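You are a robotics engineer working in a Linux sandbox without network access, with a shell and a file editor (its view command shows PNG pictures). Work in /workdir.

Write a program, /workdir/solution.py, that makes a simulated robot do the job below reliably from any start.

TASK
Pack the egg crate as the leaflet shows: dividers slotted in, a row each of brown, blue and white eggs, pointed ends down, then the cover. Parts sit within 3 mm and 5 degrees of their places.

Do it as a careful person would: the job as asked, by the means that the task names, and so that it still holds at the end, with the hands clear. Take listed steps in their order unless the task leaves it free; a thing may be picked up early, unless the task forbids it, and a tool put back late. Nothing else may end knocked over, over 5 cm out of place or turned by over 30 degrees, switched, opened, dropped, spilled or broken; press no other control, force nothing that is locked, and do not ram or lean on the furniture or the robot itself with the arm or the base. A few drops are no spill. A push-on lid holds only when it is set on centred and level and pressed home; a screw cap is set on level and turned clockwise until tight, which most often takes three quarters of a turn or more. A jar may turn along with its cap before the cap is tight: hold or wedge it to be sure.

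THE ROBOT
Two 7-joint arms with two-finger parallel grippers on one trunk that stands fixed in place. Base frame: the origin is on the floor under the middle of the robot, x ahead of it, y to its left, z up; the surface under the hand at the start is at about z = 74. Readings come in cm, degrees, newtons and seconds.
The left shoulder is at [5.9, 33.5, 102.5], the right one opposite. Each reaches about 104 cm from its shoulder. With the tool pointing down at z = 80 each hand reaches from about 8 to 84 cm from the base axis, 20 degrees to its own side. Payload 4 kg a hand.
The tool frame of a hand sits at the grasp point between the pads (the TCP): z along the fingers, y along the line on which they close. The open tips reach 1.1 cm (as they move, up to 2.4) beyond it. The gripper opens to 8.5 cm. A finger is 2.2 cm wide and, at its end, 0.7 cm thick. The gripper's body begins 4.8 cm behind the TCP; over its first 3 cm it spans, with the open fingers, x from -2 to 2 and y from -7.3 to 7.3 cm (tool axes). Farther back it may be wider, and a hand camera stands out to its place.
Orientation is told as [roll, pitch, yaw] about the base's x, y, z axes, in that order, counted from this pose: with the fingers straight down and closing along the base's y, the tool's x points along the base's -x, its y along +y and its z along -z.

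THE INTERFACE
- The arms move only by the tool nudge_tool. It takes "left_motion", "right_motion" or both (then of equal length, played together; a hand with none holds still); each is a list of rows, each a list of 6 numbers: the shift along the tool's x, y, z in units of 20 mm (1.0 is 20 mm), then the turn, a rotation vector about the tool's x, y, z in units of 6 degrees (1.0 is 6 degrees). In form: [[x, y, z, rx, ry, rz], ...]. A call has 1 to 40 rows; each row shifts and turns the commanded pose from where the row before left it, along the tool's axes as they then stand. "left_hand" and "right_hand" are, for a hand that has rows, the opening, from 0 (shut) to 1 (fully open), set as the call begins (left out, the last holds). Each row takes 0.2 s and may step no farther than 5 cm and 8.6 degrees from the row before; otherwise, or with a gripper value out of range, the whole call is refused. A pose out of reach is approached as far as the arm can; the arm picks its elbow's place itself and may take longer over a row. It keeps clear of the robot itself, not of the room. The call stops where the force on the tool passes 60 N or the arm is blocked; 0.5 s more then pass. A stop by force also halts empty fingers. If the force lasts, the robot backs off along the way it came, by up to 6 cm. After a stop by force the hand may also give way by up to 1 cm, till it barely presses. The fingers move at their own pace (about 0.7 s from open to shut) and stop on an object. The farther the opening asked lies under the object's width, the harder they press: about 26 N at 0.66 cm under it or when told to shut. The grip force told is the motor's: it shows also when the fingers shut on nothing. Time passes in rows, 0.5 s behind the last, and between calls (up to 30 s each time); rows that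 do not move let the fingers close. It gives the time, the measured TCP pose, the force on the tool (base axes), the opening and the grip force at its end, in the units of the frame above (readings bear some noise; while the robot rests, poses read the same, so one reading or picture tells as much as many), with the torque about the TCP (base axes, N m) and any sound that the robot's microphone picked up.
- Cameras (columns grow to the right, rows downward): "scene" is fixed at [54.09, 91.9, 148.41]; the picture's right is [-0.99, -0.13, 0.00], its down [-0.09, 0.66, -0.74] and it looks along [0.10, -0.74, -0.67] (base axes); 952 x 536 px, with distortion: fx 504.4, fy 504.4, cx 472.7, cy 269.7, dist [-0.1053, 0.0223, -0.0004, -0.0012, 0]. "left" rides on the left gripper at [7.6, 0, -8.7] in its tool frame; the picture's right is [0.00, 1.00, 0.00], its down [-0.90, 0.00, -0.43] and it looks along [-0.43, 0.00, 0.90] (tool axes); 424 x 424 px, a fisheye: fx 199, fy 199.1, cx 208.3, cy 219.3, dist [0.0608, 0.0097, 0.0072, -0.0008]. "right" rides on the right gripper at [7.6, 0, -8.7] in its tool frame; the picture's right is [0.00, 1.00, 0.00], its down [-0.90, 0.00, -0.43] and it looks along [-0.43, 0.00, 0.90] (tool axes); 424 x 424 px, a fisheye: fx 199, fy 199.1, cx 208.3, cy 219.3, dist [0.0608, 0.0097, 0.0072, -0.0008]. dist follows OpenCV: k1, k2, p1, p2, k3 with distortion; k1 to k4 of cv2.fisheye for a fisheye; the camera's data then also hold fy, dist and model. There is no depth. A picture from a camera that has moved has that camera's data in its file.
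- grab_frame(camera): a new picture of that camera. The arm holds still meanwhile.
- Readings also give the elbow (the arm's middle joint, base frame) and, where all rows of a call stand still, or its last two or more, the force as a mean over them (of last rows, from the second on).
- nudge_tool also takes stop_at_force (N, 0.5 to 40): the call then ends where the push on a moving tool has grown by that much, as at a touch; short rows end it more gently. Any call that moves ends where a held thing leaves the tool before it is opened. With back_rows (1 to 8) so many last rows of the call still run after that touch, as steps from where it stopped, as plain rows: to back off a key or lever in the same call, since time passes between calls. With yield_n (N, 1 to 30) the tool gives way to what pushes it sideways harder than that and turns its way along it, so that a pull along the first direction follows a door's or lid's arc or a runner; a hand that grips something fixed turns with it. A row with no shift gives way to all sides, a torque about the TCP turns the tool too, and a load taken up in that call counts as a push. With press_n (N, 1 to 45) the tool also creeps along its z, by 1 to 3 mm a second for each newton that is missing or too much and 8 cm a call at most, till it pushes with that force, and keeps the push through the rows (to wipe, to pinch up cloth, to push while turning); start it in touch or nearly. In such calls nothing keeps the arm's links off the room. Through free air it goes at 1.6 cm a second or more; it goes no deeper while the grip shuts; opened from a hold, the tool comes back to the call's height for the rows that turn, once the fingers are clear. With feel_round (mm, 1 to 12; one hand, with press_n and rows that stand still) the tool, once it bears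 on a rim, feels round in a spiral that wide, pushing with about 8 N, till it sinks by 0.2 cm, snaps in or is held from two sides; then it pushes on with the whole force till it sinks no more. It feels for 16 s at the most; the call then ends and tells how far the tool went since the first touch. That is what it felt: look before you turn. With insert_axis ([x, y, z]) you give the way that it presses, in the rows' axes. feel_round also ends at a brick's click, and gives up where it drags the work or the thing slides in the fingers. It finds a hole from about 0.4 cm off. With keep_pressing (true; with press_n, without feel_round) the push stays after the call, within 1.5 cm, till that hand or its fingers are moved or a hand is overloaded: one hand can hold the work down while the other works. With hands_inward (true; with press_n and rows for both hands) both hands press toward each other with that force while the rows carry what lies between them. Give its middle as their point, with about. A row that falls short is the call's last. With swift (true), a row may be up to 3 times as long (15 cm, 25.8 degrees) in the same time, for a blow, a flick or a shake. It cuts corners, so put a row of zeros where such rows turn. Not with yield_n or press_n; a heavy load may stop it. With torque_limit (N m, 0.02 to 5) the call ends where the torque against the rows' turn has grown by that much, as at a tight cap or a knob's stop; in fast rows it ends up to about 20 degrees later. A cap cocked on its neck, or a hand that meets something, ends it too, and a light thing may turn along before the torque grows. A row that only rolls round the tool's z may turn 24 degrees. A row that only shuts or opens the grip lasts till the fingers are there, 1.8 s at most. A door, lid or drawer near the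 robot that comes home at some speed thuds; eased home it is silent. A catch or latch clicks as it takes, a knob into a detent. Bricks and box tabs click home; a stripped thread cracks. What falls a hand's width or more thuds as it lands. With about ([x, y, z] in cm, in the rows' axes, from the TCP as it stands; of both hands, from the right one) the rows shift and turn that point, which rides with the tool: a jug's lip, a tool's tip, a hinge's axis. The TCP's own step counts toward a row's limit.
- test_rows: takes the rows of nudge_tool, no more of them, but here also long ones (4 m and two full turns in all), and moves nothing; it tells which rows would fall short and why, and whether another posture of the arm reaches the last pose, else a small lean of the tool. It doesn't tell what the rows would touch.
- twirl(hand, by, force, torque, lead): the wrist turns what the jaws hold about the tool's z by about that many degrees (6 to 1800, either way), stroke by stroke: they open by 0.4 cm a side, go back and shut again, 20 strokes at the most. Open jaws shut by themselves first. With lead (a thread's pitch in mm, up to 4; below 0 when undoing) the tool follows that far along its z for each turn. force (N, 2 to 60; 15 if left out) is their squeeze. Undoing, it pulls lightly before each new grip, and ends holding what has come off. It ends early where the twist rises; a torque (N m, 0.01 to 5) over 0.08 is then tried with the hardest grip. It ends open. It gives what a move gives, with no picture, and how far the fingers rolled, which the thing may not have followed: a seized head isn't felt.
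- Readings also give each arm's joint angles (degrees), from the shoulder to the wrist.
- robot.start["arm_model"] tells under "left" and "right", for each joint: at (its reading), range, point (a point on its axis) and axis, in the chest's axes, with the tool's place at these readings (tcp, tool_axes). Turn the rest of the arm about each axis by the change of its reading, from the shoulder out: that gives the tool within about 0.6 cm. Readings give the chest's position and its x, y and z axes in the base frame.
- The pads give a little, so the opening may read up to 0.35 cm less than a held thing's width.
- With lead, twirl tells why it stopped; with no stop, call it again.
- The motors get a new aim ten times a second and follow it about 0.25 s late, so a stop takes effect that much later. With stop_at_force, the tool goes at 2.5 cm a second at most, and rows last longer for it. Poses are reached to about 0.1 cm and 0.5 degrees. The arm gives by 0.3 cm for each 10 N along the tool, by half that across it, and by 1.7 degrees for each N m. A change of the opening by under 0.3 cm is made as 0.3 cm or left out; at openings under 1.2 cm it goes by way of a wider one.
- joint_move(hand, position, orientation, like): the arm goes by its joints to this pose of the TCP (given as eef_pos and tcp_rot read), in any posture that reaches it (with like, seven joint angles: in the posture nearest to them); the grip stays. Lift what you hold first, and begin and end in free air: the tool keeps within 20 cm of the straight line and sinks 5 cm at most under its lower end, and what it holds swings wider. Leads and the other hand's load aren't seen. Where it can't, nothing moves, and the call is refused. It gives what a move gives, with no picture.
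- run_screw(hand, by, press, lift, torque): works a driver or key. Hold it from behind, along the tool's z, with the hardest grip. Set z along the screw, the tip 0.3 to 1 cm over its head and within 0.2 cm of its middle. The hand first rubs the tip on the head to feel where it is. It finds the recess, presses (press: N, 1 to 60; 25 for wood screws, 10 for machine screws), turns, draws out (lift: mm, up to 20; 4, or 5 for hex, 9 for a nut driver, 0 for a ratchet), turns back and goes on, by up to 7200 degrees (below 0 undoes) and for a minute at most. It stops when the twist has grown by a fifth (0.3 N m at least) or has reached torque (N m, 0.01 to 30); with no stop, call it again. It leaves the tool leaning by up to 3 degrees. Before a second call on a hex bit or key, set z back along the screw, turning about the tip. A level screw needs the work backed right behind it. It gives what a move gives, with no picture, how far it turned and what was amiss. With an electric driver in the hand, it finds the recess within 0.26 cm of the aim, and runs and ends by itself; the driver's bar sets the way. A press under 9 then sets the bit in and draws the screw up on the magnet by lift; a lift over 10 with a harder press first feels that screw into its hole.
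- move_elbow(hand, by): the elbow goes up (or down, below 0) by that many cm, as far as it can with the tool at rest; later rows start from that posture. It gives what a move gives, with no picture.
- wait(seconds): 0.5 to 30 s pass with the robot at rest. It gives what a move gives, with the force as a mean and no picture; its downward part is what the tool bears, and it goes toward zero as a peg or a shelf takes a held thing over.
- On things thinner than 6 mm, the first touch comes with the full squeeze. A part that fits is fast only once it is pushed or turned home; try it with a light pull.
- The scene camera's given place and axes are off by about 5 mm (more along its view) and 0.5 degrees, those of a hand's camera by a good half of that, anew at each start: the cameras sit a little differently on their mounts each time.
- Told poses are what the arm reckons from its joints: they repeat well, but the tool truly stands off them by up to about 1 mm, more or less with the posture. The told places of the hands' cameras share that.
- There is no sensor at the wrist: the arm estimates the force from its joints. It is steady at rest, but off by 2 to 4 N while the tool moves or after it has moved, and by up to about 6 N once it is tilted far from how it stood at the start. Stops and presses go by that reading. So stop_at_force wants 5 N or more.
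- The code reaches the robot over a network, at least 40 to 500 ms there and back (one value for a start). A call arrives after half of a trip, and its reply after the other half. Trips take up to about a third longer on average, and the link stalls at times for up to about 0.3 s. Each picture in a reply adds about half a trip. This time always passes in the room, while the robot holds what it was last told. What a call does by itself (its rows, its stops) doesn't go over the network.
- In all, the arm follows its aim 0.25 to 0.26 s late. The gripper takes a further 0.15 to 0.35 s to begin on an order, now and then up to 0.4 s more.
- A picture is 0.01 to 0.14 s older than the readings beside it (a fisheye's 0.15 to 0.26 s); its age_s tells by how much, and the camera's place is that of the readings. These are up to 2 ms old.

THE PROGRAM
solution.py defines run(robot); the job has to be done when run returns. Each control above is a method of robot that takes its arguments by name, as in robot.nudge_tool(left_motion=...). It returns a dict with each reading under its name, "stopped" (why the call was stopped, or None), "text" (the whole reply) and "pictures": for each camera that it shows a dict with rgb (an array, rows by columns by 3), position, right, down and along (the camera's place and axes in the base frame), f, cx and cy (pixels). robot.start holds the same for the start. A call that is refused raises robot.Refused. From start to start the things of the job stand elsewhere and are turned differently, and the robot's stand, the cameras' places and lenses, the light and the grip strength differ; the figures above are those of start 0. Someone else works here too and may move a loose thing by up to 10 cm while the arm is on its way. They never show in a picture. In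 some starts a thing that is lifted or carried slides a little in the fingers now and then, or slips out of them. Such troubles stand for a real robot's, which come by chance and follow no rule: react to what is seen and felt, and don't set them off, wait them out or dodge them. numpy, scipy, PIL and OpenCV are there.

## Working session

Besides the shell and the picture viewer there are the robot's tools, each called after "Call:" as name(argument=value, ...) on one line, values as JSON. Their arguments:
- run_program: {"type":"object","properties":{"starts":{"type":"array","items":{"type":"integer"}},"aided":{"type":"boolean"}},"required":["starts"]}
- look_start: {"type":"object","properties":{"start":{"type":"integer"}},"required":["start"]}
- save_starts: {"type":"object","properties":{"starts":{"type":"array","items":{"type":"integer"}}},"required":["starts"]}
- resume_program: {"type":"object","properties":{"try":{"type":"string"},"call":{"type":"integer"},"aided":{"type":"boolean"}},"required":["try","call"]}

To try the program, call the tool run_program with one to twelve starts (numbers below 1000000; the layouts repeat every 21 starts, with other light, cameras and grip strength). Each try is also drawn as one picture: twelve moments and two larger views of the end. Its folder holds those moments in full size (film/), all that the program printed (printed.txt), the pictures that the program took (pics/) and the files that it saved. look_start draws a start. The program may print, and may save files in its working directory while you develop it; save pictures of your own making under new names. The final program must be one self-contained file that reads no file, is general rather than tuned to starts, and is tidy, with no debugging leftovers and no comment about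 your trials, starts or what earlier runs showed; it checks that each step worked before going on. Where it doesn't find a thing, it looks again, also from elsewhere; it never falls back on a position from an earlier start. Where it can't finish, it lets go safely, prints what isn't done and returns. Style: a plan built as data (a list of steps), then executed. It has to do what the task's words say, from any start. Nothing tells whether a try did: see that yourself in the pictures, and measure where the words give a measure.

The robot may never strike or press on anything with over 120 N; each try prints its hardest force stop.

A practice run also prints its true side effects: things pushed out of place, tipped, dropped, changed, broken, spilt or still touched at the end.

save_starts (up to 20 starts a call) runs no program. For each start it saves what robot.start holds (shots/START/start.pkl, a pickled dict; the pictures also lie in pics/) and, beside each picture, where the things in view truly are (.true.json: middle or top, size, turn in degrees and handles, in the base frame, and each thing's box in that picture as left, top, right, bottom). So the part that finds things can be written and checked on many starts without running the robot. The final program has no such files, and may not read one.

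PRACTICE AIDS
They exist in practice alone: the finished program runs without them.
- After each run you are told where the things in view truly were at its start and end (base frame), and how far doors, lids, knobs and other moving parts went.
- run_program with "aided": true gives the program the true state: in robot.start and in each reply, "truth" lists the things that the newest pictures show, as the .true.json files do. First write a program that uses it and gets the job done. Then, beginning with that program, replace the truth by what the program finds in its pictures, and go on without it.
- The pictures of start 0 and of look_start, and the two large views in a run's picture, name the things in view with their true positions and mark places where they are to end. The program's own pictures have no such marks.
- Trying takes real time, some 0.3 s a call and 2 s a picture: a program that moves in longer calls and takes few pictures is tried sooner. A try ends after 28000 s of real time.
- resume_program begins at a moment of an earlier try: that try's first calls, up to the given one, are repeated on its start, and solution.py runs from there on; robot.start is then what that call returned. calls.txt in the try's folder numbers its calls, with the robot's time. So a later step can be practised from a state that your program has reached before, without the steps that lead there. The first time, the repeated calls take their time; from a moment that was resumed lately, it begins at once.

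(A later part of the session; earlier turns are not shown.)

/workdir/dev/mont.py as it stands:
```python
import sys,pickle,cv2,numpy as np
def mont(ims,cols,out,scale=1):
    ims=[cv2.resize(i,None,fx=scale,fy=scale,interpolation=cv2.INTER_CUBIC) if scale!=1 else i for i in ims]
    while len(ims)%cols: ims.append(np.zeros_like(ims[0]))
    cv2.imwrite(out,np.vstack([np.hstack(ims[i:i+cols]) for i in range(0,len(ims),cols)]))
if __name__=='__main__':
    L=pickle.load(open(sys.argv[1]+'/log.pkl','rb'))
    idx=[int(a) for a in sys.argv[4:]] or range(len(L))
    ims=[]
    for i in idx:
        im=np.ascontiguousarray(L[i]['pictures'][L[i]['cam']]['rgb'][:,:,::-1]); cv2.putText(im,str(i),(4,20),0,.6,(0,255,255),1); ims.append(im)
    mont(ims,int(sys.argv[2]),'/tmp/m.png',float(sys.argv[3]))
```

```bash
cd /workdir; cat dev/p3_job.py
```

```text
# --------------------------------------------------------------------- plan

Step = namedtuple("Step", "name kind seat")
DIVIDER_SEAT_Z = FLOOR_Z + DIVIDER_HEIGHT / 2

# Seats are given in the crate's frame: x runs to the robot's right and y away from it.
PLAN = [
    Step("far long divider", "long", flat_pose([0, PITCH / 2, DIVIDER_SEAT_Z], 0)),
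    Step("near long divider", "long", flat_pose([0, -PITCH / 2, DIVIDER_SEAT_Z], 0)),
    Step("middle short divider", "short", flat_pose([0, 0, DIVIDER_SEAT_Z], 90)),
    Step("right short divider", "short", flat_pose([PITCH, 0, DIVIDER_SEAT_Z], 90)),
    Step("left short divider", "short", flat_pose([-PITCH, 0, DIVIDER_SEAT_Z], 90)),
    *(Step("%s egg %d" % (colour, column + 1), colour,
           Pose([(column - 1.5) * PITCH, row * PITCH, EGG_SEAT_Z]))
      for colour, row, columns in (("brown", 1, (1, 0, 2, 3)),
                                   ("blue", 0, (2, 3, 1, 0)),
                                   ("white", -1, (1, 0, 2, 3))) for column in columns),
    Step("cover", "cover", Pose([0, 0, LEDGE_Z])),
]

# width: between the pads; wide, loose: openings to take it and to let it go; squeeze: how far the
# jaws are driven under its width; tilts: leans of the hand, best first; turns: about its own
# axis, which leave it the same; way_in: its poses on the way into its seat, as (ahead, up, pitch).
# A divider dips its far end into the slot first, which leaves the other end more room.
Handling = namedtuple("Handling", "width wide loose squeeze tilts turns play back way_in")
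DIVIDER_PLAY = ((0, 1, 2, 4, 5), (0.5, 0.1, 0.1, 1.0, 0.5))
HANDLING = {
    "long": Handling(0.4, 2.0, 1.5, 0.4, (15, 25, 5, 35), (0, 180), DIVIDER_PLAY, 8.5,
                     ((-0.15, 2.7, 2.5), (-0.15, 1.65, 2.5), (0.08, 1.65, 2.5), (0.08, 1.1, 0))),
    "short": Handling(0.4, 2.0, 1.5, 0.4, (16, 24, 32, 40), (0, 180), DIVIDER_PLAY, 6.5,
                      ((-0.15, 2.7, 3), (-0.15, 1.65, 3), (0.04, 1.65, 3), (0.0, 1.1, 0))),
    "cover": Handling(1.7, 3.6, 3.2, 1.7, (10, 20, 0, 30), (0, 180),
                      (range(6), (0.5, 0.1, 0.5, 1, 4, 1)), 0, ((0, 3.0, 0),)),
    **dict.fromkeys(EGG_COLOURS, Handling(4.3, 5.5, 4.85, 0.48, (35, 40, 28, 45), range(0, 360, 15),
                                          ((0, 1, 2), 0.5), 0, ((0, 1.6, 0),))),
}
DIVIDERS = ("long", "short")
LIFT = 7.0
EGG_PIVOT = (0, 0, -1.23)

HOME = {"left": Pose([48, 42, 98], leaning(0, 25)), "right": Pose([48, -32, 98], leaning(0, 25))}
OVERVIEW = {"left": Pose([49, 30, 98], leaning(0, 25)), "right": Pose([49, -14, 98], leaning(0, 25))}

# Where each hand starts to search for what.
SEARCHES = {"left": (("crate", (68, 16)), ("cover", (68, 44)), ("long rack", (54, 32))),
            "right": (("tray", (68, -16)), ("short rack", (54, -6)))}

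# Poses of the hand, from the middle of the crate, in which its camera is calibrated.
CALIBRATION = {
    "left": (((-4, 0, 11), 75, 12), ((-3, 0, 11), 40, 28), ((-3, 0, 18), 0, 25), ((-3, 0, 9), 0, 38),
             ((-1, 0, 12), -50, 25), ((-3, 2, 12), -95, 15)),
    "right": (((-6, -5, 11), 0, 32), ((-5, -3, 18), 35, 35), ((-8, -8, 11), 35, 15),
              ((-3, -2, 10), 35, 42), ((-5, -4, 11), 75, 32)),
}


def grip_pose(kind, tilt):
    """Where the pads hold a part, in its frame, with the hand leaning along its x."""
    axes, tip = leaning(0, tilt), tip_reach(HANDLING[kind].width)
    if kind in EGG_COLOURS:
        return Pose(-axes @ [-0.45, 0, tip - 0.65], axes)
    lowest = 5.5 if kind == "cover" else 0.22 - DIVIDER_HEIGHT / 2
    return Pose((lowest + 1.1 * np.sin(np.radians(tilt))) * UP - tip * axes[:, 2], axes)


def holder_with_parts(kind, pose):
    holder = Thing(kind, pose)
    if kind == "tray":
        seats = [("white", [x, y, EGG_SEAT_Z]) for x, y in grid(TRAY_PITCH)]
    else:
        count = sum(kind == step.kind + " rack" for step in PLAN)
        seats = [(kind.split()[0], [0, y, RACK_SEAT_Z]) for y in rack_seats(count)]
    return [holder] + [Thing(part, pose @ Pose(seat), holder) for part, seat in seats]


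def distance(a, b):
    return np.linalg.norm(a.p - b.p)


# ---------------------------------------------------------------------- job

class Job:
    """What is known about the table, and the skills that carry out the plan."""

    def __init__(self, robot):
        self.arms = {side: Arm(robot, side) for side in ("left", "right")}
        self.things = []
        self.crate = None
        self.seated = {}
        self.active = None

    # Seeing

    def group(self, thing):
        """A thing that stands on the table, with all that it carries."""
        base = thing.on or thing
        return [base] + [t for t in self.things if t.on is base]

    def agreement(self, group, view, reaches):
        """Fit a group to a picture and tell how well it agrees, from 0 to 1."""
        result = fit(group, [view], self.things, reaches=reaches)
        bare = view.bare_share(group, self.things)
        note("   agree", group[0].kind, group[0].pose, "%.2f/%d bare %.2f" % (result.share, result.expected, bare))  # DEBUG
        return (result.share - 2 * bare) * (result.expected >= 40)

    def track(self, thing, view, radius=12):
        """Bring a thing's group up to date by a picture, searching round if it has been moved."""
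        group = self.group(thing)
        level = Pose((view.camera.table_z - group[0].pose.p[2]) * UP * (group[0].kind in HOLDERS))
        before = [level @ t.pose for t in group]

        def trial(motion):
            for t, pose in zip(group, before):
                t.pose = motion @ pose
            return self.agreement(group, view, (6, 3, 2)), [t.pose for t in group]

        trials = [trial(Pose())]
        if trials[0][0] < 0.55:
            for t, pose in zip(group, before):
                t.pose = pose
            places = search(group, view, radius, np.arange(-48, 49, 4), count=4)
            trials += [trial(motion) for _, motion in places]
        score, poses = max(trials, key=lambda t: t[0])
        for t, pose in zip(group, poses if score >= 0.4 else before):
            t.pose = pose
        return score >= 0.4

    def vantage(self, arm, point, height=24.0):
        """A pose from which the camera looks down on a point, or as near to it as the arm reaches."""
        toward = heading(point - arm.shoulder)
        for back, tilt in itertools.product(range(3, 40, 3), (25, 35)):
            place = point * (1, 1, 0) + turn(toward * UP) @ [-back, 0, TABLE_Z + height]
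            pose = Pose(place, leaning(toward, tilt))
            if arm.spare_reach(pose) > 2:
                break
        return pose

    def relocate(self, arm, thing):
        """Look for a thing from higher up and from several sides."""
        for shift in ((0, 0, 0), (-8, 0, 0), (0, 10, 0), (0, -10, 0)):
            arm.steer(self.vantage(arm, self.group(thing)[0].pose.p + shift))
            if self.track(thing, arm.look(), radius=18):
                return
        raise Mishap("the %s is not to be seen" % self.group(thing)[0].kind)

    def discover(self, arm, view, kind, around):
        """Find a holder with its parts for the first time."""
        for attempt in range(4):
            group = holder_with_parts(kind, flat_pose([*around, TABLE_Z], -90))
            before, trials = [t.pose for t in group], []
            for _, motion in search(group, view, 22, np.arange(-60, 61, 4), any_egg=True, count=5):
                for t, pose in zip(group, before):
                    t.pose = motion @ pose
                if kind == "tray":
                    self.sort_eggs(group, view)
                trials.append((self.agreement(group, view, (6, 3, 2)), [t.pose for t in group]))
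            score, poses = max(trials, key=lambda t: t[0])
            for t, pose in zip(group, poses):
                t.pose = pose
            if score >= 0.35 and (kind != "tray" or self.sort_eggs(group, view)):
                self.things += group
                return group[0]
            shift = turn(120 * attempt * UP) @ [-8, 0, 0]
            arm.steer(self.vantage(arm, np.array([*around, TABLE_Z]) + shift))
            view = arm.look()
        raise Mishap("the %s is not to be found" % kind)

    def sort_eggs(self, group, view):
        """Give each egg of the tray its colour and tell whether they make up the three rows."""
        colours = [view.egg_colour(egg, group) for egg in group[1:]]
        for egg, colour in zip(group[1:], colours):
            egg.kind, egg.shape = colour or "white", SHAPES[colour or "white"]
        return all(colours.count(colour) == 4 for colour in EGG_COLOURS)

    def tune_camera(self, arm):
        """Calibrate a hand camera on the crate; once more if the crate did not stay put meanwhile."""
        crate = self.crate
        for _ in range(3):
            views = []
            for offset, azimuth, tilt in CALIBRATION[arm.side]:
                pose = Pose(crate.pose.p + offset, leaning(azimuth, tilt))
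                while arm.spare_reach(pose) < 1:
                    pose = pose.shifted(unit(arm.shoulder - pose.p) * (1, 1, 0))
                arm.steer(pose)
                views.append(arm.look())
                if not self.track(crate, views[-1]):
                    self.relocate(arm, crate)
            calibrate(arm.camera, views, crate)
            twins = [Thing("crate", crate.pose) for _ in views]
            fits = [fit([twin], [view], []) for twin, view in zip(twins, views)]
            note("calibrated", arm.side, arm.camera.error, crate.pose, np.array([f.share for f in fits]), np.array([distance(t.pose, crate.pose) for t in twins]))  # DEBUG
            if all(f.good(0.55) and distance(t.pose, crate.pose) < 0.12 for f, t in zip(fits, twins)):
                return
            arm.camera = Camera()
        raise Mishap("the %s camera could not be calibrated" % arm.side)

    def survey(self):
        """Turn both hands to face the table, find everything and calibrate the cameras."""
        for side, arm in self.arms.items():
            wrist = arm.robot.start[side + "_joint angles"][6]
            quarter = 90 if (side == "left") == (wrist > 0) else -90
            arm.steer(Pose(HOME[side].p, turn(quarter * UP) @ arm.pose.R), HOME[side])
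        for side, searches in SEARCHES.items():
            arm = self.take_turn(self.arms[side])
            arm.steer(OVERVIEW[side])
            view = arm.look()
            for kind, around in searches:
                thing = self.discover(arm, view, kind, around)
                self.crate = self.crate or thing
        for side in ("right", "left"):
            self.tune_camera(self.take_turn(self.arms[side]))

    # Choosing

    def clearance(self, pads, opening, part):
        """The least gap between the hand and anything but the part."""
        points = pads(hand_points(opening))
        gaps = [points[:, 2].min() - TABLE_Z]
        for thing in self.things:
            near = points[np.linalg.norm(points - thing.pose.p, axis=1) < thing.shape.bound + 1]
            if thing is not part and len(near):
                gaps.append(thing.shape.distance(thing.pose.inverse()(near)).min())
        return min(gaps)

    def stances(self, arm, part, pose, grip, opening):
        """The ways to have the hand on a part at a pose: cost, azimuth and the part's own turn."""
        found = []
        for angle in HANDLING[part.kind].turns:
            spin = flat_pose([0, 0, 0], angle)
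            pads = pose @ spin @ grip
            spare = min(arm.spare_reach(pads), arm.spare_reach(pads.shifted(LIFT * UP)))
            if abs(pads.yaw) < 125 and spare > 0.3:
                gap = self.clearance(pads, opening, part)
                cost = abs(pads.yaw - heading(pads.p - arm.shoulder)) / 100 + max(2 - spare, 0)
                cost += 3 * (part.kind == "cover" and angle != 0) + 8 * max(0.4 - gap, 0)
                if gap > -0.05:
                    found.append((cost, pads.yaw, spin))
        return found

    def choose_part(self, step):
        """Eggs go to their cells in the order in which they stand, from left to right."""
        parts = [t for t in self.things if t.kind == step.kind and t not in self.seated.values()]
        if not parts:
            raise Mishap("no part is left for it")
        parts.sort(key=lambda t: -t.pose.p[1])
        empty = sorted(s.seat.p[0] for s in PLAN if s.kind == step.kind and s.name not in self.seated)
        return parts[min(empty.index(step.seat.p[0]), len(parts) - 1)]

    def choose_grip(self, part, target):
        """The arm and the grip that serve best both where a part is and where it is to go."""
        how, best = HANDLING[part.kind], (np.inf, None, None)
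        for (rank, tilt), arm in itertools.product(enumerate(how.tilts), self.arms.values()):
            base = 0.7 * rank + 0.3 * (arm is not self.active)
            if base < best[0]:
                grip = grip_pose(part.kind, tilt)
                for (taking, first, spin), (putting, last, _) in itertools.product(
                        self.stances(arm, part, part.pose, grip, how.wide),
                        self.stances(arm, part, target, grip, how.loose)):
                    cost = base + taking + putting + abs(last - first) / 400
                    if cost < best[0]:
                        best = (cost, arm, spin @ grip)
        if best[1] is None:
            raise Mishap("it is out of reach")
        note("   option", best[1].side, "%.2f" % best[0])  # DEBUG
        return best[1:]

    # Handling

    def take_turn(self, arm):
        """Send the other arm home before this one works."""
        if self.active not in (None, arm):
            self.withdraw(self.active)
        self.active = arm
        return arm

    def withdraw(self, arm):
        rise = max(TABLE_Z + 12 - arm.aim.p[2], 0)
        arm.steer(arm.aim.shifted(rise * UP), HOME[arm.side], step=4.5)

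    def measure(self, part, view):
        """Refine the pose of a part that rests in a holder, and tell whether it is there."""
        good = True
        if part.kind in EGG_COLOURS:
            result = fit([part], [view], self.things, (3, 4), (5, 3, 2), 10.0, EGG_PIVOT)
            good = result.good(0.6, 15) and view.egg_colour(part, self.things) == part.kind
        else:
            if part.kind in DIVIDERS and part.on is not self.crate:
                overhang = view.overhang(part, TABLE)
                note("   overhang in rack %.2f" % overhang)  # DEBUG
                if overhang < np.inf:
                    ends = view.far_end(part, [[0, 0, 0], [overhang, 0, 0]])
                    part.pose = part.pose.shifted(ends[1] - ends[0])
                good = overhang < np.inf and view.on_edge(part)
            result = fit([part], [view], self.things, reaches=(3, 2, 2), spread=(0.2, 0.1, 0.5))
        note("   measure", part.kind, part.pose, "%.2f/%d" % (result.share, result.expected), good)  # DEBUG
        return good

    def check_hold(self, arm):
        """Notice by the jaws that the part has left the hand."""
        width = HANDLING[arm.held.kind].width
        note("   hold", arm.opening, arm.squeeze, arm.force)  # DEBUG
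        if not (max(width - 0.45, 0.12) < arm.opening < width + 0.4 and arm.squeeze > 1.5):
            part, arm.held = arm.held, None
            part.on, part.pose = part.home[0], part.home[0].pose @ part.home[1]
            raise Mishap("it is not in the hand")

    def measure_held(self, arm):
        """See how the part really sits between the pads."""
        self.check_hold(arm)
        part, view = arm.held, arm.look()
        expected, trials = part.pose, []
        free, spread = HANDLING[part.kind].play
        if part.kind in DIVIDERS:
            overhang = view.overhang(part, PALE)
            note("   overhang %.2f" % overhang)  # DEBUG
            if abs(overhang) > 0.25:
                raise Mishap("it has shifted in the fingers")
        for slide in (0,) if part.kind in DIVIDERS else (0, 0.7, 1.4):
            part.pose = expected.shifted(-slide * UP)
            result = fit([part], [view], self.things, free, (5, 3, 2, 2), spread)
            trials.append((result.share * (result.expected >= 15) - 0.02 * slide, part.pose))
        score, part.pose = max(trials, key=lambda t: t[0])
        note("   in hand", (expected.inverse() @ part.pose).p, turn_of(expected.R.T @ part.pose.R), np.array([t[0] for t in trials]))  # DEBUG
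        if score < 0.4:
            raise Mishap("it has shifted in the fingers")
        if part.kind in EGG_COLOURS and abs(part.pose.p[2] - expected.p[2]) < 0.4:
            part.pose.p[2] = expected.p[2]
        arm.held_pose = view.tool.inverse() @ part.pose
        return view

    def pick(self, arm, part, grip):
        how = HANDLING[part.kind]
        expected = part.pose
        arm.steer((expected @ grip).shifted(LIFT * UP), opening=how.wide)
        view = arm.look()
        if not self.track(part, view):
            self.relocate(arm, part)
            raise Mishap("it was not where it had been")
        if distance(expected, part.pose) > 1.2:
            raise Mishap("it has been moved")
        if not self.measure(part, view):
            raise Mishap("it is not in its holder")
        if part.pose.tilt < 2:
            part.pose = flat_pose(part.pose.p, part.pose.yaw)
        goal = part.pose @ grip
        arm.steer(goal.shifted(2.6 * UP), exact=True)
        if arm.move(goal, step=0.5, stop_at_force=8):
            arm.move(goal.shifted(LIFT * UP))
            raise Mishap("the fingers met something")
        arm.set_opening(how.width - how.squeeze)
        part.on, arm.held, arm.held_pose = arm, part, grip.inverse()
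        arm.held_pose.p += (arm.pose.inverse()(part.pose.p) - arm.held_pose.p) * (1, 0, 1)
        self.check_hold(arm)
        arm.move(goal.shifted(1.5 * UP), step=0.6) or arm.move(goal.shifted(LIFT * UP), step=2.0)
        self.check_hold(arm)

    def line_up(self, arm, holder, seat, careful):
        """Carry the held part over a seat and look; gives the part's pose in that seat."""
        part = arm.held
        how = HANDLING[part.kind]
        for _ in range(5):
            stances = self.stances(arm, part, holder.pose @ seat, arm.held_pose.inverse(), how.loose)
            if not stances:
                raise Mishap("its seat is out of reach")
            spin = min(stances, key=lambda s: s[0] + abs(s[1] - arm.aim.yaw) / 400)[2]
            hover = (holder.pose @ seat @ spin).shifted(LIFT * UP)
            if careful and how.back:
                arm.move(hover.stepped([-how.back, 0, 0, 0, 0, 0]) @ arm.held_pose.inverse(), step=3.0)
                self.measure_held(arm)
            arm.move(hover @ arm.held_pose.inverse(), step=3.0)
            self.check_hold(arm)
            view = arm.look() if how.back else self.measure_held(arm)
            if not self.track(holder, view):
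                self.relocate(arm, holder)
                continue
            if distance((holder.pose @ seat).shifted(LIFT * UP), part.pose) < 1.0:
                return holder.pose @ seat @ spin
        raise Mishap("it could not be lined up with its seat")

    def let_go(self, arm, holder, pose):
        part = arm.held
        arm.set_opening(HANDLING[part.kind].loose)
        part.on, part.pose, arm.held = holder, pose, None
        arm.steer(arm.aim.shifted(LIFT * UP), step=1.5)

    def put(self, arm, seat):
        """Lower the held part into a seat of the crate."""
        how = HANDLING[arm.held.kind]
        for _ in range(3):
            target = self.line_up(arm, self.crate, seat, careful=True)
            grip = arm.held_pose.inverse()
            goal = target @ grip
            way = [target.stepped([ahead, 0, up, 0, pitch, 0]) @ grip for ahead, up, pitch in how.way_in]
            if not arm.move(goal.shifted(LIFT * UP), way[0], step=0.5, stop_at_force=10):
                arm.steer(way[0], exact=True)
                note("   entry", way[0].p - arm.pose.p, turn_of(way[0].R @ arm.pose.R.T))  # DEBUG
                arm.move(*way[1:], goal.shifted(-0.1 * UP), step=0.3, stop_at_force=8)
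            note("   down", arm.pose.p - goal.p, arm.force)  # DEBUG
            self.check_hold(arm)
            if arm.pose.p[2] - goal.p[2] < 0.3:
                return self.let_go(arm, self.crate, target)
            arm.move(goal.shifted(LIFT * UP), step=1.5)
        raise Mishap("it does not go into its seat")

    def put_back(self, arm):
        """Return the held part to where it came from, however it sits in the fingers."""
        holder, seat = arm.held.home
        target = self.line_up(arm, holder, seat, careful=False)
        goal = target @ arm.held_pose.inverse()
        if not arm.move(goal.shifted(LIFT * UP), goal.shifted(2.8 * UP), step=0.5, stop_at_force=10):
            arm.steer(goal.shifted(2.8 * UP), exact=True)
            arm.move(goal, step=0.3, stop_at_force=10)
        note("   back down", arm.pose.p - goal.p, arm.force)  # DEBUG
        self.check_hold(arm)
        self.let_go(arm, holder, target)

    def perform(self, step):
        part, straightened = None, 0
        for _ in range(8):
            try:
                if self.active.held:
                    self.put_back(self.active)
                part = part if part in self.things else self.choose_part(step)
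                arm, grip = self.choose_grip(part, self.crate.pose @ step.seat)
                self.pick(self.take_turn(arm), part, grip)
                self.put(arm, step.seat)
                view = arm.look()
                self.track(self.crate, view)
                self.measure(part, view)
                note("   placed", (self.crate.pose @ step.seat).inverse() @ part.pose)  # DEBUG
                if part.kind in EGG_COLOURS and part.pose.tilt > 3.3 and straightened < 2:
                    straightened += 1
                    raise Mishap("it leans")
                self.seated[step.name] = part
                return
            except Mishap as mishap:
                print("%s: %s" % (step.name, mishap))
                if "in the hand" in str(mishap):
                    arm = self.active
                    arm.look()
                    arm.move(arm.pose.shifted(8 * UP), opening=8.5)
                    arm.look()
                    arm.move(self.vantage(arm, arm.pose.p))
                    arm.look()
                    arm.robot.grab_frame(camera="scene")
                if "in its holder" in str(mishap):
                    raise
        raise Mishap("gave up")


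HOLDERS = ("crate", "cover", "tray", "long rack", "short rack")


@functools.lru_cache
def hand_points(opening):
    return hand_shape(opening, spacing=0.3).points


def run(robot):
    job = Job(robot)
    try:
        job.survey()
        for step in PLAN:
            note("STEP", step.name)  # DEBUG
            job.perform(step)
        job.active.steer(job.vantage(job.active, job.crate.pose.p - (6, 0, 0), 16))
        job.active.look()
        job.withdraw(job.active)
    except Mishap as mishap:
        print("Not done:", mishap)
```

```bash
cd /workdir; sed -n 245,362p dev/p1_vision.py
```

```text
    edge = side * DIVIDER_HEIGHT / 2
    boxes = [(DARK, (-half_length, half_length), (-half, half), tuple(sorted((0, -edge))))]
    boxes += [(DARK, span, (-half, half), tuple(sorted((0, edge))))
              for span in between_gaps(half_length, notches, notch)]
    return Boxes(boxes, spacing=0.3)


def rack_seats(count):
    return [(i - (count - 1) / 2) * RACK_PITCH for i in range(count)]


def rack_shape(count, post=(6.25, 7.5), margin=1.55, base=0.7, top=1.6, slot=0.66):
    half = rack_seats(count)[-1] + margin
    boxes = [(BOARD, (-post[1], post[1]), (-half, half), (0, base))]
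    boxes += [(RACK, post, span, (base, top)) for span in between_gaps(half, rack_seats(count), slot)]
    return Boxes(mirrored(boxes, (0,)))


def tray_shape(half=(12.8, 9.6), top=1.6):
    return Boxes([(TRAY, (-half[0], half[0]), (-half[1], half[1]), (0, top))], spacing=0.8)


def cover_shape(outer=(12.85, 10.05), wall=0.6, skirt=4.6, top=5.05, slat=(1.7, 3.9), edge=7.85,
                batten=(3.45, 5.0), batten_y=3.9, batten_z=5.85, bar=(5.55, 0.85), bar_z=(6.3, 7.5)):
    x, y = outer
    boxes = [(PALE, (x - wall, x), (-y, y), (0, skirt)),
             (PALE, (wall - x, x - wall), (y - wall, y), (0, skirt)),
             (PALE, (-x, x), slat, (skirt, top)),
             (PALE, (-x, x), (edge, y), (skirt, top)),
             (DARK, batten, (-batten_y, batten_y), (top, batten_z)),
             (DARK, batten, (-0.6, 0.6), (batten_z, bar_z[0])),
             (DARK, (-bar[0], bar[0]), (-bar[1], bar[1]), bar_z)]
    return Boxes(mirrored(boxes, (0, 1)))


def tip_reach(opening):
    """How far the fingertips reach beyond the TCP."""
    return np.sqrt(5.715 ** 2 - (opening / 2 - 0.7) ** 2) - 3.37


def pad_shape(opening):
    tip, y = tip_reach(opening) - 0.09, opening / 2
    return Boxes(mirrored([(HAND, (-1.0, 1.0), (y, y + 0.7), (tip - 3.4, tip))], (1,)), spacing=0.15)


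def hand_shape(opening, spacing=50.0):
    """Fingers, palm and camera."""
    tip, y = tip_reach(opening), opening / 2
    return Boxes(mirrored([(HAND, (-1.1, 1.1), (y, y + 0.7), (tip - 3.7, tip)),
                           (HAND, (-1.0, 1.0), (y + 0.3, y + 1.25), (tip - 4, tip - 0.9)),
                           (HAND, (-1.5, 1.6), (y - 0.1, y + 3.5), (-8, tip - 3.1)),
                           (HAND, (-2.0, 2.1), (max(0.1, y - 1.4), 7.3), (-8, tip - 5.0)),
                           (HAND, (-2.0, 2.3), (-7.3, 7.3), (-12, -4.6)),
                           (HAND, (-6.0, -2.0), (-2.5, 2.5), (-13, -8)),
                           (HAND, (5.5, 10.0), (-2.5, 2.5), (-14, -9.9))], (1,)), spacing=spacing)


SHAPES = {
    "crate": crate_shape(),
    "long": divider_shape(11.65, (-PITCH, 0, PITCH), 1),
    "short": divider_shape(8.85, (-PITCH / 2, PITCH / 2), -1),
    "long rack": rack_shape(2),
    "short rack": rack_shape(3),
    "tray": tray_shape(),
    "cover": cover_shape(),
    **{colour: Ovoid(surface) for colour, surface in EGG_COLOURS.items()},
}


class Thing:
    """A part or a holder; on is the thing or the arm that carries it, or None on the table."""

    def __init__(self, kind, pose, on=None, shape=None):
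        self.kind, self.pose, self.on, self.shape = kind, pose, on, shape or SHAPES[kind]
        self.home = (on, on.pose.inverse() @ pose) if on else None


def cast(things, origin, rays):
    """Distance and surface of the first hit of each ray; a miss counts as the table."""
    depth, surface = np.full(len(rays), np.inf), np.full(len(rays), TABLE)
    for thing in things:
        local = rays @ thing.pose.R
        start = np.broadcast_to(thing.pose.inverse()(origin), local.shape)
        near = np.flatnonzero((np.cross(start, local) ** 2).sum(1) < thing.shape.bound ** 2)
        if len(near):
            d, s = thing.shape.cast(start[near], local[near])
            closer = d < depth[near]
            depth[near[closer]], surface[near[closer]] = d[closer], s[closer]
    return depth, surface


# ----------------------------------------------------------------- pictures

CAMERA_ON_TOOL = (7.65, 0, -8.65)


class Camera:
    """What has been learnt about a hand camera: errors of its mount and lens, and the table's look."""

    def __init__(self):
        self.error = np.zeros(9)
        self.table_z = TABLE_Z
        self.gain = None
        self.slack = 1.6


class View:
    """One picture of a hand camera, balanced on the colour of the table."""

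    def __init__(self, picture, camera, tool, opening):
        self.picture, self.camera, self.tool = picture, camera, tool
        axes = np.array([picture["right"], picture["down"], picture["along"]]).T
        self.told = Pose(tool(CAMERA_ON_TOOL), Rotation.from_matrix(axes).as_matrix())
        self.set_error(camera.error)
        raw = cv2.GaussianBlur(picture["rgb"].astype(np.float32), (0, 0), 0.6)
        r, g, b = cv2.blur(raw, (5, 5))[::3, ::3].reshape(-1, 3).T
        table = (g > 1.13 * r) & (g > 1.05 * b) & (b > 0.85 * r) & (g > 12) & (g < 235)
        if table.sum() > 300 or camera.gain is None:
```

```bash
cd /workdir; cat dev/mock.py dev/h_slide.py dev/sum.py dev/rp.py dev/ov.py dev/replay.py dev/util.py; ls runs/013_start7 runs/013_start7/pics; tail -50 runs/013_start7/notes.txt
```

```text
"""kinematic mock robot for smoke tests: mock.py START [event python]"""
import sys,pickle,copy;sys.path.insert(0,'/workdir');sys.path.insert(0,'/workdir/dev')
import numpy as np,cv2
import solution as S
from solution import Pose,Thing,turn,UP,flat_pose
from scipy.spatial.transform import Rotation as Ro
class Mock:
    is_replay=True
    class Refused(Exception): pass
    def __init__(s,n,hook=None):
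        s.start=st=pickle.load(open('/workdir/shots/%d/start.pkl'%n,'rb'));s.hook=hook;s.rng=np.random.default_rng(n)
        s.pose={h:Pose(st[h+'_eef_pos'],Ro.from_euler('xyz',st[h+'_tcp_rot'],degrees=True).as_matrix()@np.diag([-1.,1,-1])) for h in('left','right')}
        s.cam={h:s.pose[h].R.T@np.array([st['pictures'][h][k] for k in('right','down','along')]).T for h in s.pose}
        s.open={'left':8.5,'right':8.5};s.held={'left':None,'right':None};s.n=0;s.pics=[];s.lifts=0
        r=s.rng;u=r.uniform
        s.things=[Thing('crate',flat_pose([u(68,73),u(12,17),74],u(-100,-80))),Thing('cover',flat_pose([u(68,72),u(46,50),74],u(-100,-80)))]
        s.things+=S.holder_with_parts('long rack',flat_pose([u(48,52),u(30,40),74],u(-105,-70)))+S.holder_with_parts('short rack',flat_pose([u(48,52),u(-10,4),74],u(-105,-80)))
        tray=S.holder_with_parts('tray',flat_pose([u(68,72),u(-20,-16),74],u(-100,-85)))
        for e,c in zip(tray[1:],r.permutation(['brown','blue','white']*4)): e.kind=str(c);e.shape=S.SHAPES[c]
        s.things+=tray;s.rays={}
    def reply(s,stopped=None):
        d={'stopped':stopped,'text':'','t':s.n}
        for h,p in s.pose.items():
            d[h+'_eef_pos']=p.p.tolist();d[h+'_tcp_rot']=Ro.from_matrix(p.R@np.diag([-1.,1,-1])).as_euler('xyz',degrees=True).tolist()
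            d[h+'_opening']=s.open[h];d[h+'_gripper_force']=20 if s.held[h] or s.open[h]<.05 else 0;d[h+'_ft_force']=[0,0,0];d[h+'_joint angles']=[0]*7;d[h+'_elbow']=[20,30,135]
        return d
    def jaws(s,h,o):
        if s.held[h]:
            if o>s.open[h]+.1:
                t=s.held[h][0];s.held[h]=None;s.open[h]=o
                if s.hook: s.hook(s,'release',h,t)
            return
        g=np.stack(np.meshgrid(np.linspace(-1,1,9),np.arange(-s.open[h]/2,s.open[h]/2,.02),np.linspace(-1.2,S.tip_reach(o)-.05,12)),-1).reshape(-1,3)
        for t in s.things if o<s.open[h] and len(g) else []:
            if t.kind in S.HANDLING and np.linalg.norm(t.pose.p-s.pose[h].p)<t.shape.bound+3:
                ins=t.shape.distance(t.pose.inverse()(s.pose[h](g)))<0
                if ins.any() and np.ptp(g[ins,1])>o-.05:
                    mid=(g[ins,1].max()+g[ins,1].min())/2;t.pose=t.pose.shifted(-mid*s.pose[h].R[:,1])
                    s.held[h]=[t,s.pose[h].inverse()@t.pose];s.open[h]=np.ptp(g[ins,1])-.02;s.lifts+=1;return
        s.open[h]=o
    def nudge_tool(s,**k):
        s.n+=1
        for h in s.pose:
            rows=k.get(h+'_motion')
            if rows is None: continue
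            assert 1<=len(rows)<=40
            if h+'_hand' in k: assert 0<=k[h+'_hand']<=1;s.jaws(h,k[h+'_hand']*8.5)
            for r in rows:
                r=np.array(r);assert np.linalg.norm(r[:3])*2<=5 and np.linalg.norm(r[3:])*6<=8.6,r
                s.pose[h]=s.pose[h].stepped(r*[2,2,2,6,6,6])
                if s.held[h]: s.held[h][0].pose=s.pose[h]@s.held[h][1]
                if s.hook: s.hook(s,'row',h,s.held[h] and s.held[h][0])
        return s.reply()
    def grab_frame(s,camera):
        h=camera
        if h=='scene': return {'pictures':{}}
        p=dict(s.start['pictures'][h]);R=s.pose[h].R@s.cam[h]
        p.update(right=R[:,0],down=R[:,1],along=R[:,2]);v=S.View(p,S.Camera(),s.pose[h],s.open[h])
        if h not in s.rays: s.rays[h]=v.rays(np.stack(np.meshgrid(np.arange(424.),np.arange(424.)),-1).reshape(-1,2))@v.eye.R
        rays=s.rays[h]@v.eye.R.T;o='right' if h=='left' else 'left'
        d,su=S.cast(s.things+[v.hand,Thing('hand',s.pose[o],shape=S.hand_shape(s.open[o]))],v.eye.p,rays)
        pads=S.cast([v.pads],v.eye.p,rays)[0]<d+.3;X=v.eye.p+rays*np.minimum(d,1e3)[:,None]
        for t in s.things:
            if t.kind=='crate':
                i=np.flatnonzero(su==S.PALE);q=t.pose.inverse()(X[i]);su[i[np.linalg.norm(q[:,None]-t.shape.holes,axis=2).min(1)<S.HOLE_RADIUS]]=S.HOLE
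        im=S.PALETTE[su];im[pads]=(70,72,75)
        im=cv2.GaussianBlur(im.reshape(424,424,3),(0,0),.9)+s.rng.normal(0,2,(424,424,3))
        p['rgb']=np.clip(im,0,255).astype(np.uint8);s.pics.append(p['rgb']);return {'pictures':{h:p},'text':''}
    def report(s):
        c=s.things[0].pose
        for st in S.PLAN:
            t=min((t for t in s.things if t.kind==st.kind),key=lambda t:S.distance(t.pose,c@st.seat));d=S.distance(t.pose,c@st.seat)
            if d>.3 or t.pose.tilt>5: print('MOCK off:',st.name,'%.2f %.1f'%(d,t.pose.tilt))
        print('MOCK done',s.n,'calls',len(s.pics),'pictures')
if __name__=='__main__':
    g={'S':S,'np':np,'Pose':Pose,'turn':turn,'UP':UP,'flat_pose':flat_pose}
    if len(sys.argv)>2: exec(open(sys.argv[2]).read(),g)
    m=Mock(int(sys.argv[1]),g.get('hook'))
    if 'setup' in g: g['setup'](m)
    S._OUT[0]=open('/tmp/mock%s.txt'%sys.argv[1],'w');S.run(m);m.report();pickle.dump(m.pics,open('/tmp/mockpics.pkl','wb'))
done=set()
def hook(m,what,h,t):
    if what=='row' and t and m.lifts in(1,4,9,20) and m.lifts not in done and m.pose[h].p[2]>83.5:
        done.add(m.lifts);t.pose=t.pose.shifted(-1.3*UP);m.held[h][1]=m.pose[h].inverse()@t.pose
    if what=='release' and t.kind in('long','short') and t.pose.p[2]<75.6: t.pose.p[2]=75.7
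"""one summary per run: sum.py PREFIX"""
import sys,glob,re,pickle,numpy as np
for d in sorted(glob.glob('/workdir/runs/%s*'%sys.argv[1])):
    t=open(d+'/notes.txt').read();start,calls=pickle.load(open(d+'/calls.pkl','rb'))
    print('==',d.split('/')[-1],len(calls),'calls')
    L=t.splitlines();pic=0
    for l in L:
        m=re.search(r'\[picture (\d+)',l)
        if m: pic=int(m.group(1))
        if l.startswith('PRINT') or 'left the tool' in l or 'out of reach' in l or 'Error' in l: print('   p%d'%pic,l.strip()[:130])
        m=re.search(r'in hand \[(.*?)\]',l)
        if m and abs(np.array(m.group(1).split(),float)).max()>.4: print('   p%d'%pic,l.strip()[:110])
    print('   tilts seen',' '.join(re.findall(r'placed <.* t(\d+\.\d)>',t)[5:]))
    T=[r['truth'] for n,k,r in calls if n=='grab_frame' and 'truth' in r]
    if T: print('   true tilts',[x['tilt'] for x in T[-1]])
"""replay helpers"""
import sys,pickle,glob,numpy as np,cv2
sys.path.insert(0,'/workdir');sys.path.insert(0,'/workdir/dev')
from mont import mont
def load(run):
    d=glob.glob('/workdir/runs/%s*'%run)[0] if not run.startswith('/') else run
    start,calls=pickle.load(open(d+'/calls.pkl','rb'))
    for c in calls:
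        for p in c[2].get('pictures',{}).values(): p['rgb']=cv2.imdecode(p['rgb'],1)
    return start,calls
def pics(calls): return [c[2]['pictures'][c[1]['camera']] for c in calls if c[0]=='grab_frame']
class End(BaseException): pass
class Replay:
    is_replay=True
    class Refused(Exception): pass
    def __init__(s,run): s.start,s.calls=load(run);s.i=0
    def __getattr__(s,name):
        def f(**k):
            if s.i>=len(s.calls) or s.calls[s.i][0]!=name: raise End(s.i)
            s.i+=1;return s.calls[s.i-1][2]
        return f
if __name__=='__main__':
    P=pics(load(sys.argv[1])[1]);ims=[]
    for i in [int(a) for a in sys.argv[4:]] or range(len(P)):
        im=np.ascontiguousarray(P[i]['rgb'][:,:,::-1]);cv2.putText(im,str(i),(4,20),0,.6,(0,255,255),1);ims.append(im)
    mont(ims,int(sys.argv[2]),'/tmp/m.png',float(sys.argv[3]))
"""replay and draw overlays: ov.py run cols scale crop(x0,y0,x1,y1) pic..."""
import sys;sys.path.insert(0,'/workdir/dev')
from rp import *
import solution as S
def draw(v,things,scene,s=2,reach=2,crop=None):
    im=cv2.resize(np.ascontiguousarray(np.clip(v.image*.95,0,255).astype(np.uint8)[:,:,::-1]),None,fx=s,fy=s,interpolation=cv2.INTER_CUBIC)
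    for t in things:
        P,n,w=v.edges(t,scene)
        if not len(P): continue
        X=t.pose(P);q,ok=v.find_edges(X,n,w,reach);u=v.project(X);r=abs(((u-q)*n).sum(1))
        for a,o,e in zip(u,ok,r): cv2.circle(im,tuple(np.round(((a+.5)*s-.5)*16).astype(int)),12,(0,0,255) if not o else (255,0,0) if e<.9 else (0,255,255),-1,cv2.LINE_AA,4)
    if crop: im=im[int(crop[1]*s):int(crop[3]*s),int(crop[0]*s):int(crop[2]*s)]
    return np.ascontiguousarray(im)
def states(run,want=None,quiet=True):
    """{picture: (view, things after it was used, job)}"""
    import copy
    out={};n=[0];job=[None];pend=[]
    init=S.Job.__init__
    def ji(s,r): job[0]=s;init(s,r)
    S.Job.__init__=ji
    def flush():
        while pend:
            i,v,held=pend.pop();out[i]=(v,[copy.copy(t) for t in job[0].things],held)
            if want and i>=max(want): raise End()
    look,play=S.Arm.look,S.Arm.play
    def lk(s):
        flush();v=look(s)
        if not want or n[0] in want: pend.append((n[0],v,copy.copy(s.held)))
        n[0]+=1;return v
    def pl(s,*a,**k): flush();return play(s,*a,**k)
    S.Arm.look,S.Arm.play=lk,pl
    if quiet: S._OUT[0]=open('/dev/null','w')
    try: S.run(Replay(run));flush()
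    except End: pass
    S.Arm.look,S.Arm.play,S.Job.__init__=look,play,init
    return out
if __name__=='__main__':
    want=[int(a) for a in sys.argv[5:]];st=states(sys.argv[1],want);ims=[]
    for i in want:
        if i not in st: print('missing',i);continue
        v,T,h=st[i];im=draw(v,T,T,float(sys.argv[3]),2,eval(sys.argv[4]));cv2.putText(im,str(i),(4,20),0,.6,(0,255,255),1);ims.append(im)
    mont(ims,int(sys.argv[2]),'/tmp/m.png')
import sys;sys.path.insert(0,'/workdir/dev')
from rp import *
import solution
try: solution.run(Replay(sys.argv[1]))
except End as e: print('END',e)
import sys,pickle;sys.path.insert(0,'/workdir/dev')
from p1_vision import *
from scipy.optimize import least_squares
from mont import mont
np.set_printoptions(suppress=True,linewidth=200,precision=3)
CAL=pickle.load(open('/tmp/cal.pkl','rb'))
def views(st,tag,h):
    L=pickle.load(open('/workdir/runs/005_start%d/log.pkl'%st,'rb'));cam=Camera();x=CAL[st,h];cam.error=x[7:16].copy();cam.table_z=x[3]-1.6
    return [View(d['pictures'][h],cam,d['prev'][h+'_opening']) for d in L if d['tag']==tag and d['cam']==h],L[0]['truth0'],x
def draw(v,things,scene,s=2,reach=2,crop=None):
    im=cv2.resize(np.ascontiguousarray(np.clip(v.image*.95,0,255).astype(np.uint8)[:,:,::-1]),None,fx=s,fy=s,interpolation=cv2.INTER_CUBIC)
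    for t in things:
        P,n,w=v.edges(t,scene);X=t.pose(P);q,ok=v.find_edges(X,n,w,reach);u=v.project(X);r=abs(((u-q)*n).sum(1))
        for a,o,e in zip(u,ok,r): cv2.circle(im,tuple(np.round(((a+.5)*s-.5)*16).astype(int)),12,(0,0,255) if not o else (255,0,0) if e<.8 else (0,255,255),-1,cv2.LINE_AA,4)
    if crop: im=im[crop[1]*s:crop[3]*s,crop[0]*s:crop[2]*s]
    return im
runs/013_start7:
calls.pkl
calls.txt
film
film.png
notes.txt
pics
printed.txt
solution.py

runs/013_start7/pics:
000_left.json
000_left.png
000_right.json
000_right.png
000_scene.json
000_scene.png
006_left.json
006_left.png
010_right.json
010_right.png
013_right.json
013_right.png
015_right.json
015_right.png
017_right.json
017_right.png
020_right.json
020_right.png
022_right.json
022_right.png
026_left.json
026_left.png
029_left.json
029_left.png
031_left.json
031_left.png
033_left.json
033_left.png
036_left.json
036_left.png
038_left.json
038_left.png
041_left.json
041_left.png
048_left.json
048_left.png
050_left.json
050_left.png
053_left.json
053_left.png
054_scene.json
054_scene.png
056_left.json
056_left.png
065_left.json
065_left.png
067_left.json
067_left.png
070_left.json
070_left.png
071_scene.json
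071_scene.png
073_left.json
073_left.png
  [picture 9 left call 24]
   agree crate <71.54 14.28 74.00 y-98.2 t0.0> 0.93/609 bare 0.00
  [picture 10 left call 26]
   agree crate <71.45 14.25 74.00 y-98.3 t0.0> 0.95/438 bare 0.00
  [picture 11 left call 28]
   agree crate <71.56 14.37 74.00 y-98.2 t0.0> 0.96/487 bare 0.00
  [picture 12 left call 30]
   agree crate <71.70 14.43 74.00 y-98.3 t0.0> 0.94/536 bare 0.00
calibrated left [-0.04 -0.36  0.05 -0.   -0.2  -0.12 -0.84 -1.14 -1.73] <71.69 14.26 74.00 y-98.1 t0.0> [0.92 0.95 0.93 0.95 0.95 0.94] [0.01 0.03 0.03 0.02 0.04 0.01]
STEP far long divider
   option left 4.71
  [picture 13 left call 32]
   agree long rack <50.17 37.72 74.00 y-103.9 t0.0> 0.73/345 bare 0.00
   overhang in rack 0.04
   on edge 6.8
   measure long <48.51 38.10 75.70 y-103.9 t0.0> 0.53/135 True
   hold 0.4 40.5 [-1.6  0.2  0.6]
   !! call 37 t=65.9 stopped: stopped in row 5 (left hand): the held thing left the tool; the commanded pose is now the measured one
   hold 0.0 33.7 [-2.8 -1.7 -1.2]
PRINT far long divider: it is not in the hand
  [picture 14 left call 38]
  [picture 15 left call 40]
  [picture 16 left call 42]
  [picture 17 scene call 43]
   option left 4.70
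  [picture 18 left call 45]
   agree long rack <50.14 37.73 74.00 y-104.0 t0.0> 0.81/324 bare 0.00
   overhang in rack 0.05
   on edge 6.5
   measure long <48.45 38.13 75.70 y-104.0 t0.0> 0.59/123 True
   hold 0.4 40.3 [ 1.1 -1.8  0.4]
   hold 0.4 40.3 [-0.9 -1.7 -1.5]
   !! call 51 t=86.2 stopped: stopped in row 7 (left hand): the held thing left the tool; the commanded pose is now the measured one
   hold 0.0 34.8 [-1.2 -0.5 -0.2]
PRINT far long divider: it is not in the hand
  [picture 19 left call 52]
  [picture 20 left call 54]
  [picture 21 left call 56]
  [picture 22 scene call 57]
   option left 4.71
  [picture 23 left call 59]
   agree long rack <50.14 37.74 74.00 y-104.2 t0.0> 0.55/321 bare 0.04
   agree long rack <50.14 37.74 74.00 y-104.2 t0.0> 0.55/321 bare 0.04
   agree long rack <48.73 32.18 74.00 y-104.2 t0.0> 0.33/454 bare 0.37
   agree long rack <49.59 31.70 74.00 y-93.1 t0.0> 0.10/392 bare 0.42
   agree long rack <48.73 38.07 74.00 y-93.9 t0.0> 0.12/257 bare 0.15
   overhang in rack inf
   measure long <48.50 38.16 75.70 y-104.2 t0.0> 0.02/119 False
PRINT far long divider: it is not in its holder
PRINT Not done: it is not in its holder
```

```bash
cd /workdir; python3 dev/rp.py 013_start7 3 1 14 15 16 19 20 21; cat runs/013_start7/printed.txt; sed -n 362,372p dev/p1_vision.py
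```

```text
Not done: it is not in its holder
        if table.sum() > 300 or camera.gain is None:
            chosen = table if table.sum() > 300 else g > 12
            camera.gain = PALETTE[TABLE] / np.median(np.c_[r, g, b][chosen], axis=0)
        self.image = raw * camera.gain.astype(np.float32)
        clipped = np.clip((raw - 232) / 15, 0, 1)
        for c in (1, 0):
            lacking = np.maximum(1.08 * self.image[..., c + 1] - self.image[..., c], 0)
            self.image[..., c] += lacking * clipped[..., c]
        self.pads = Thing("pads", tool, shape=pad_shape(opening))
        self.hand = Thing("hand", tool, shape=hand_shape(opening))
```

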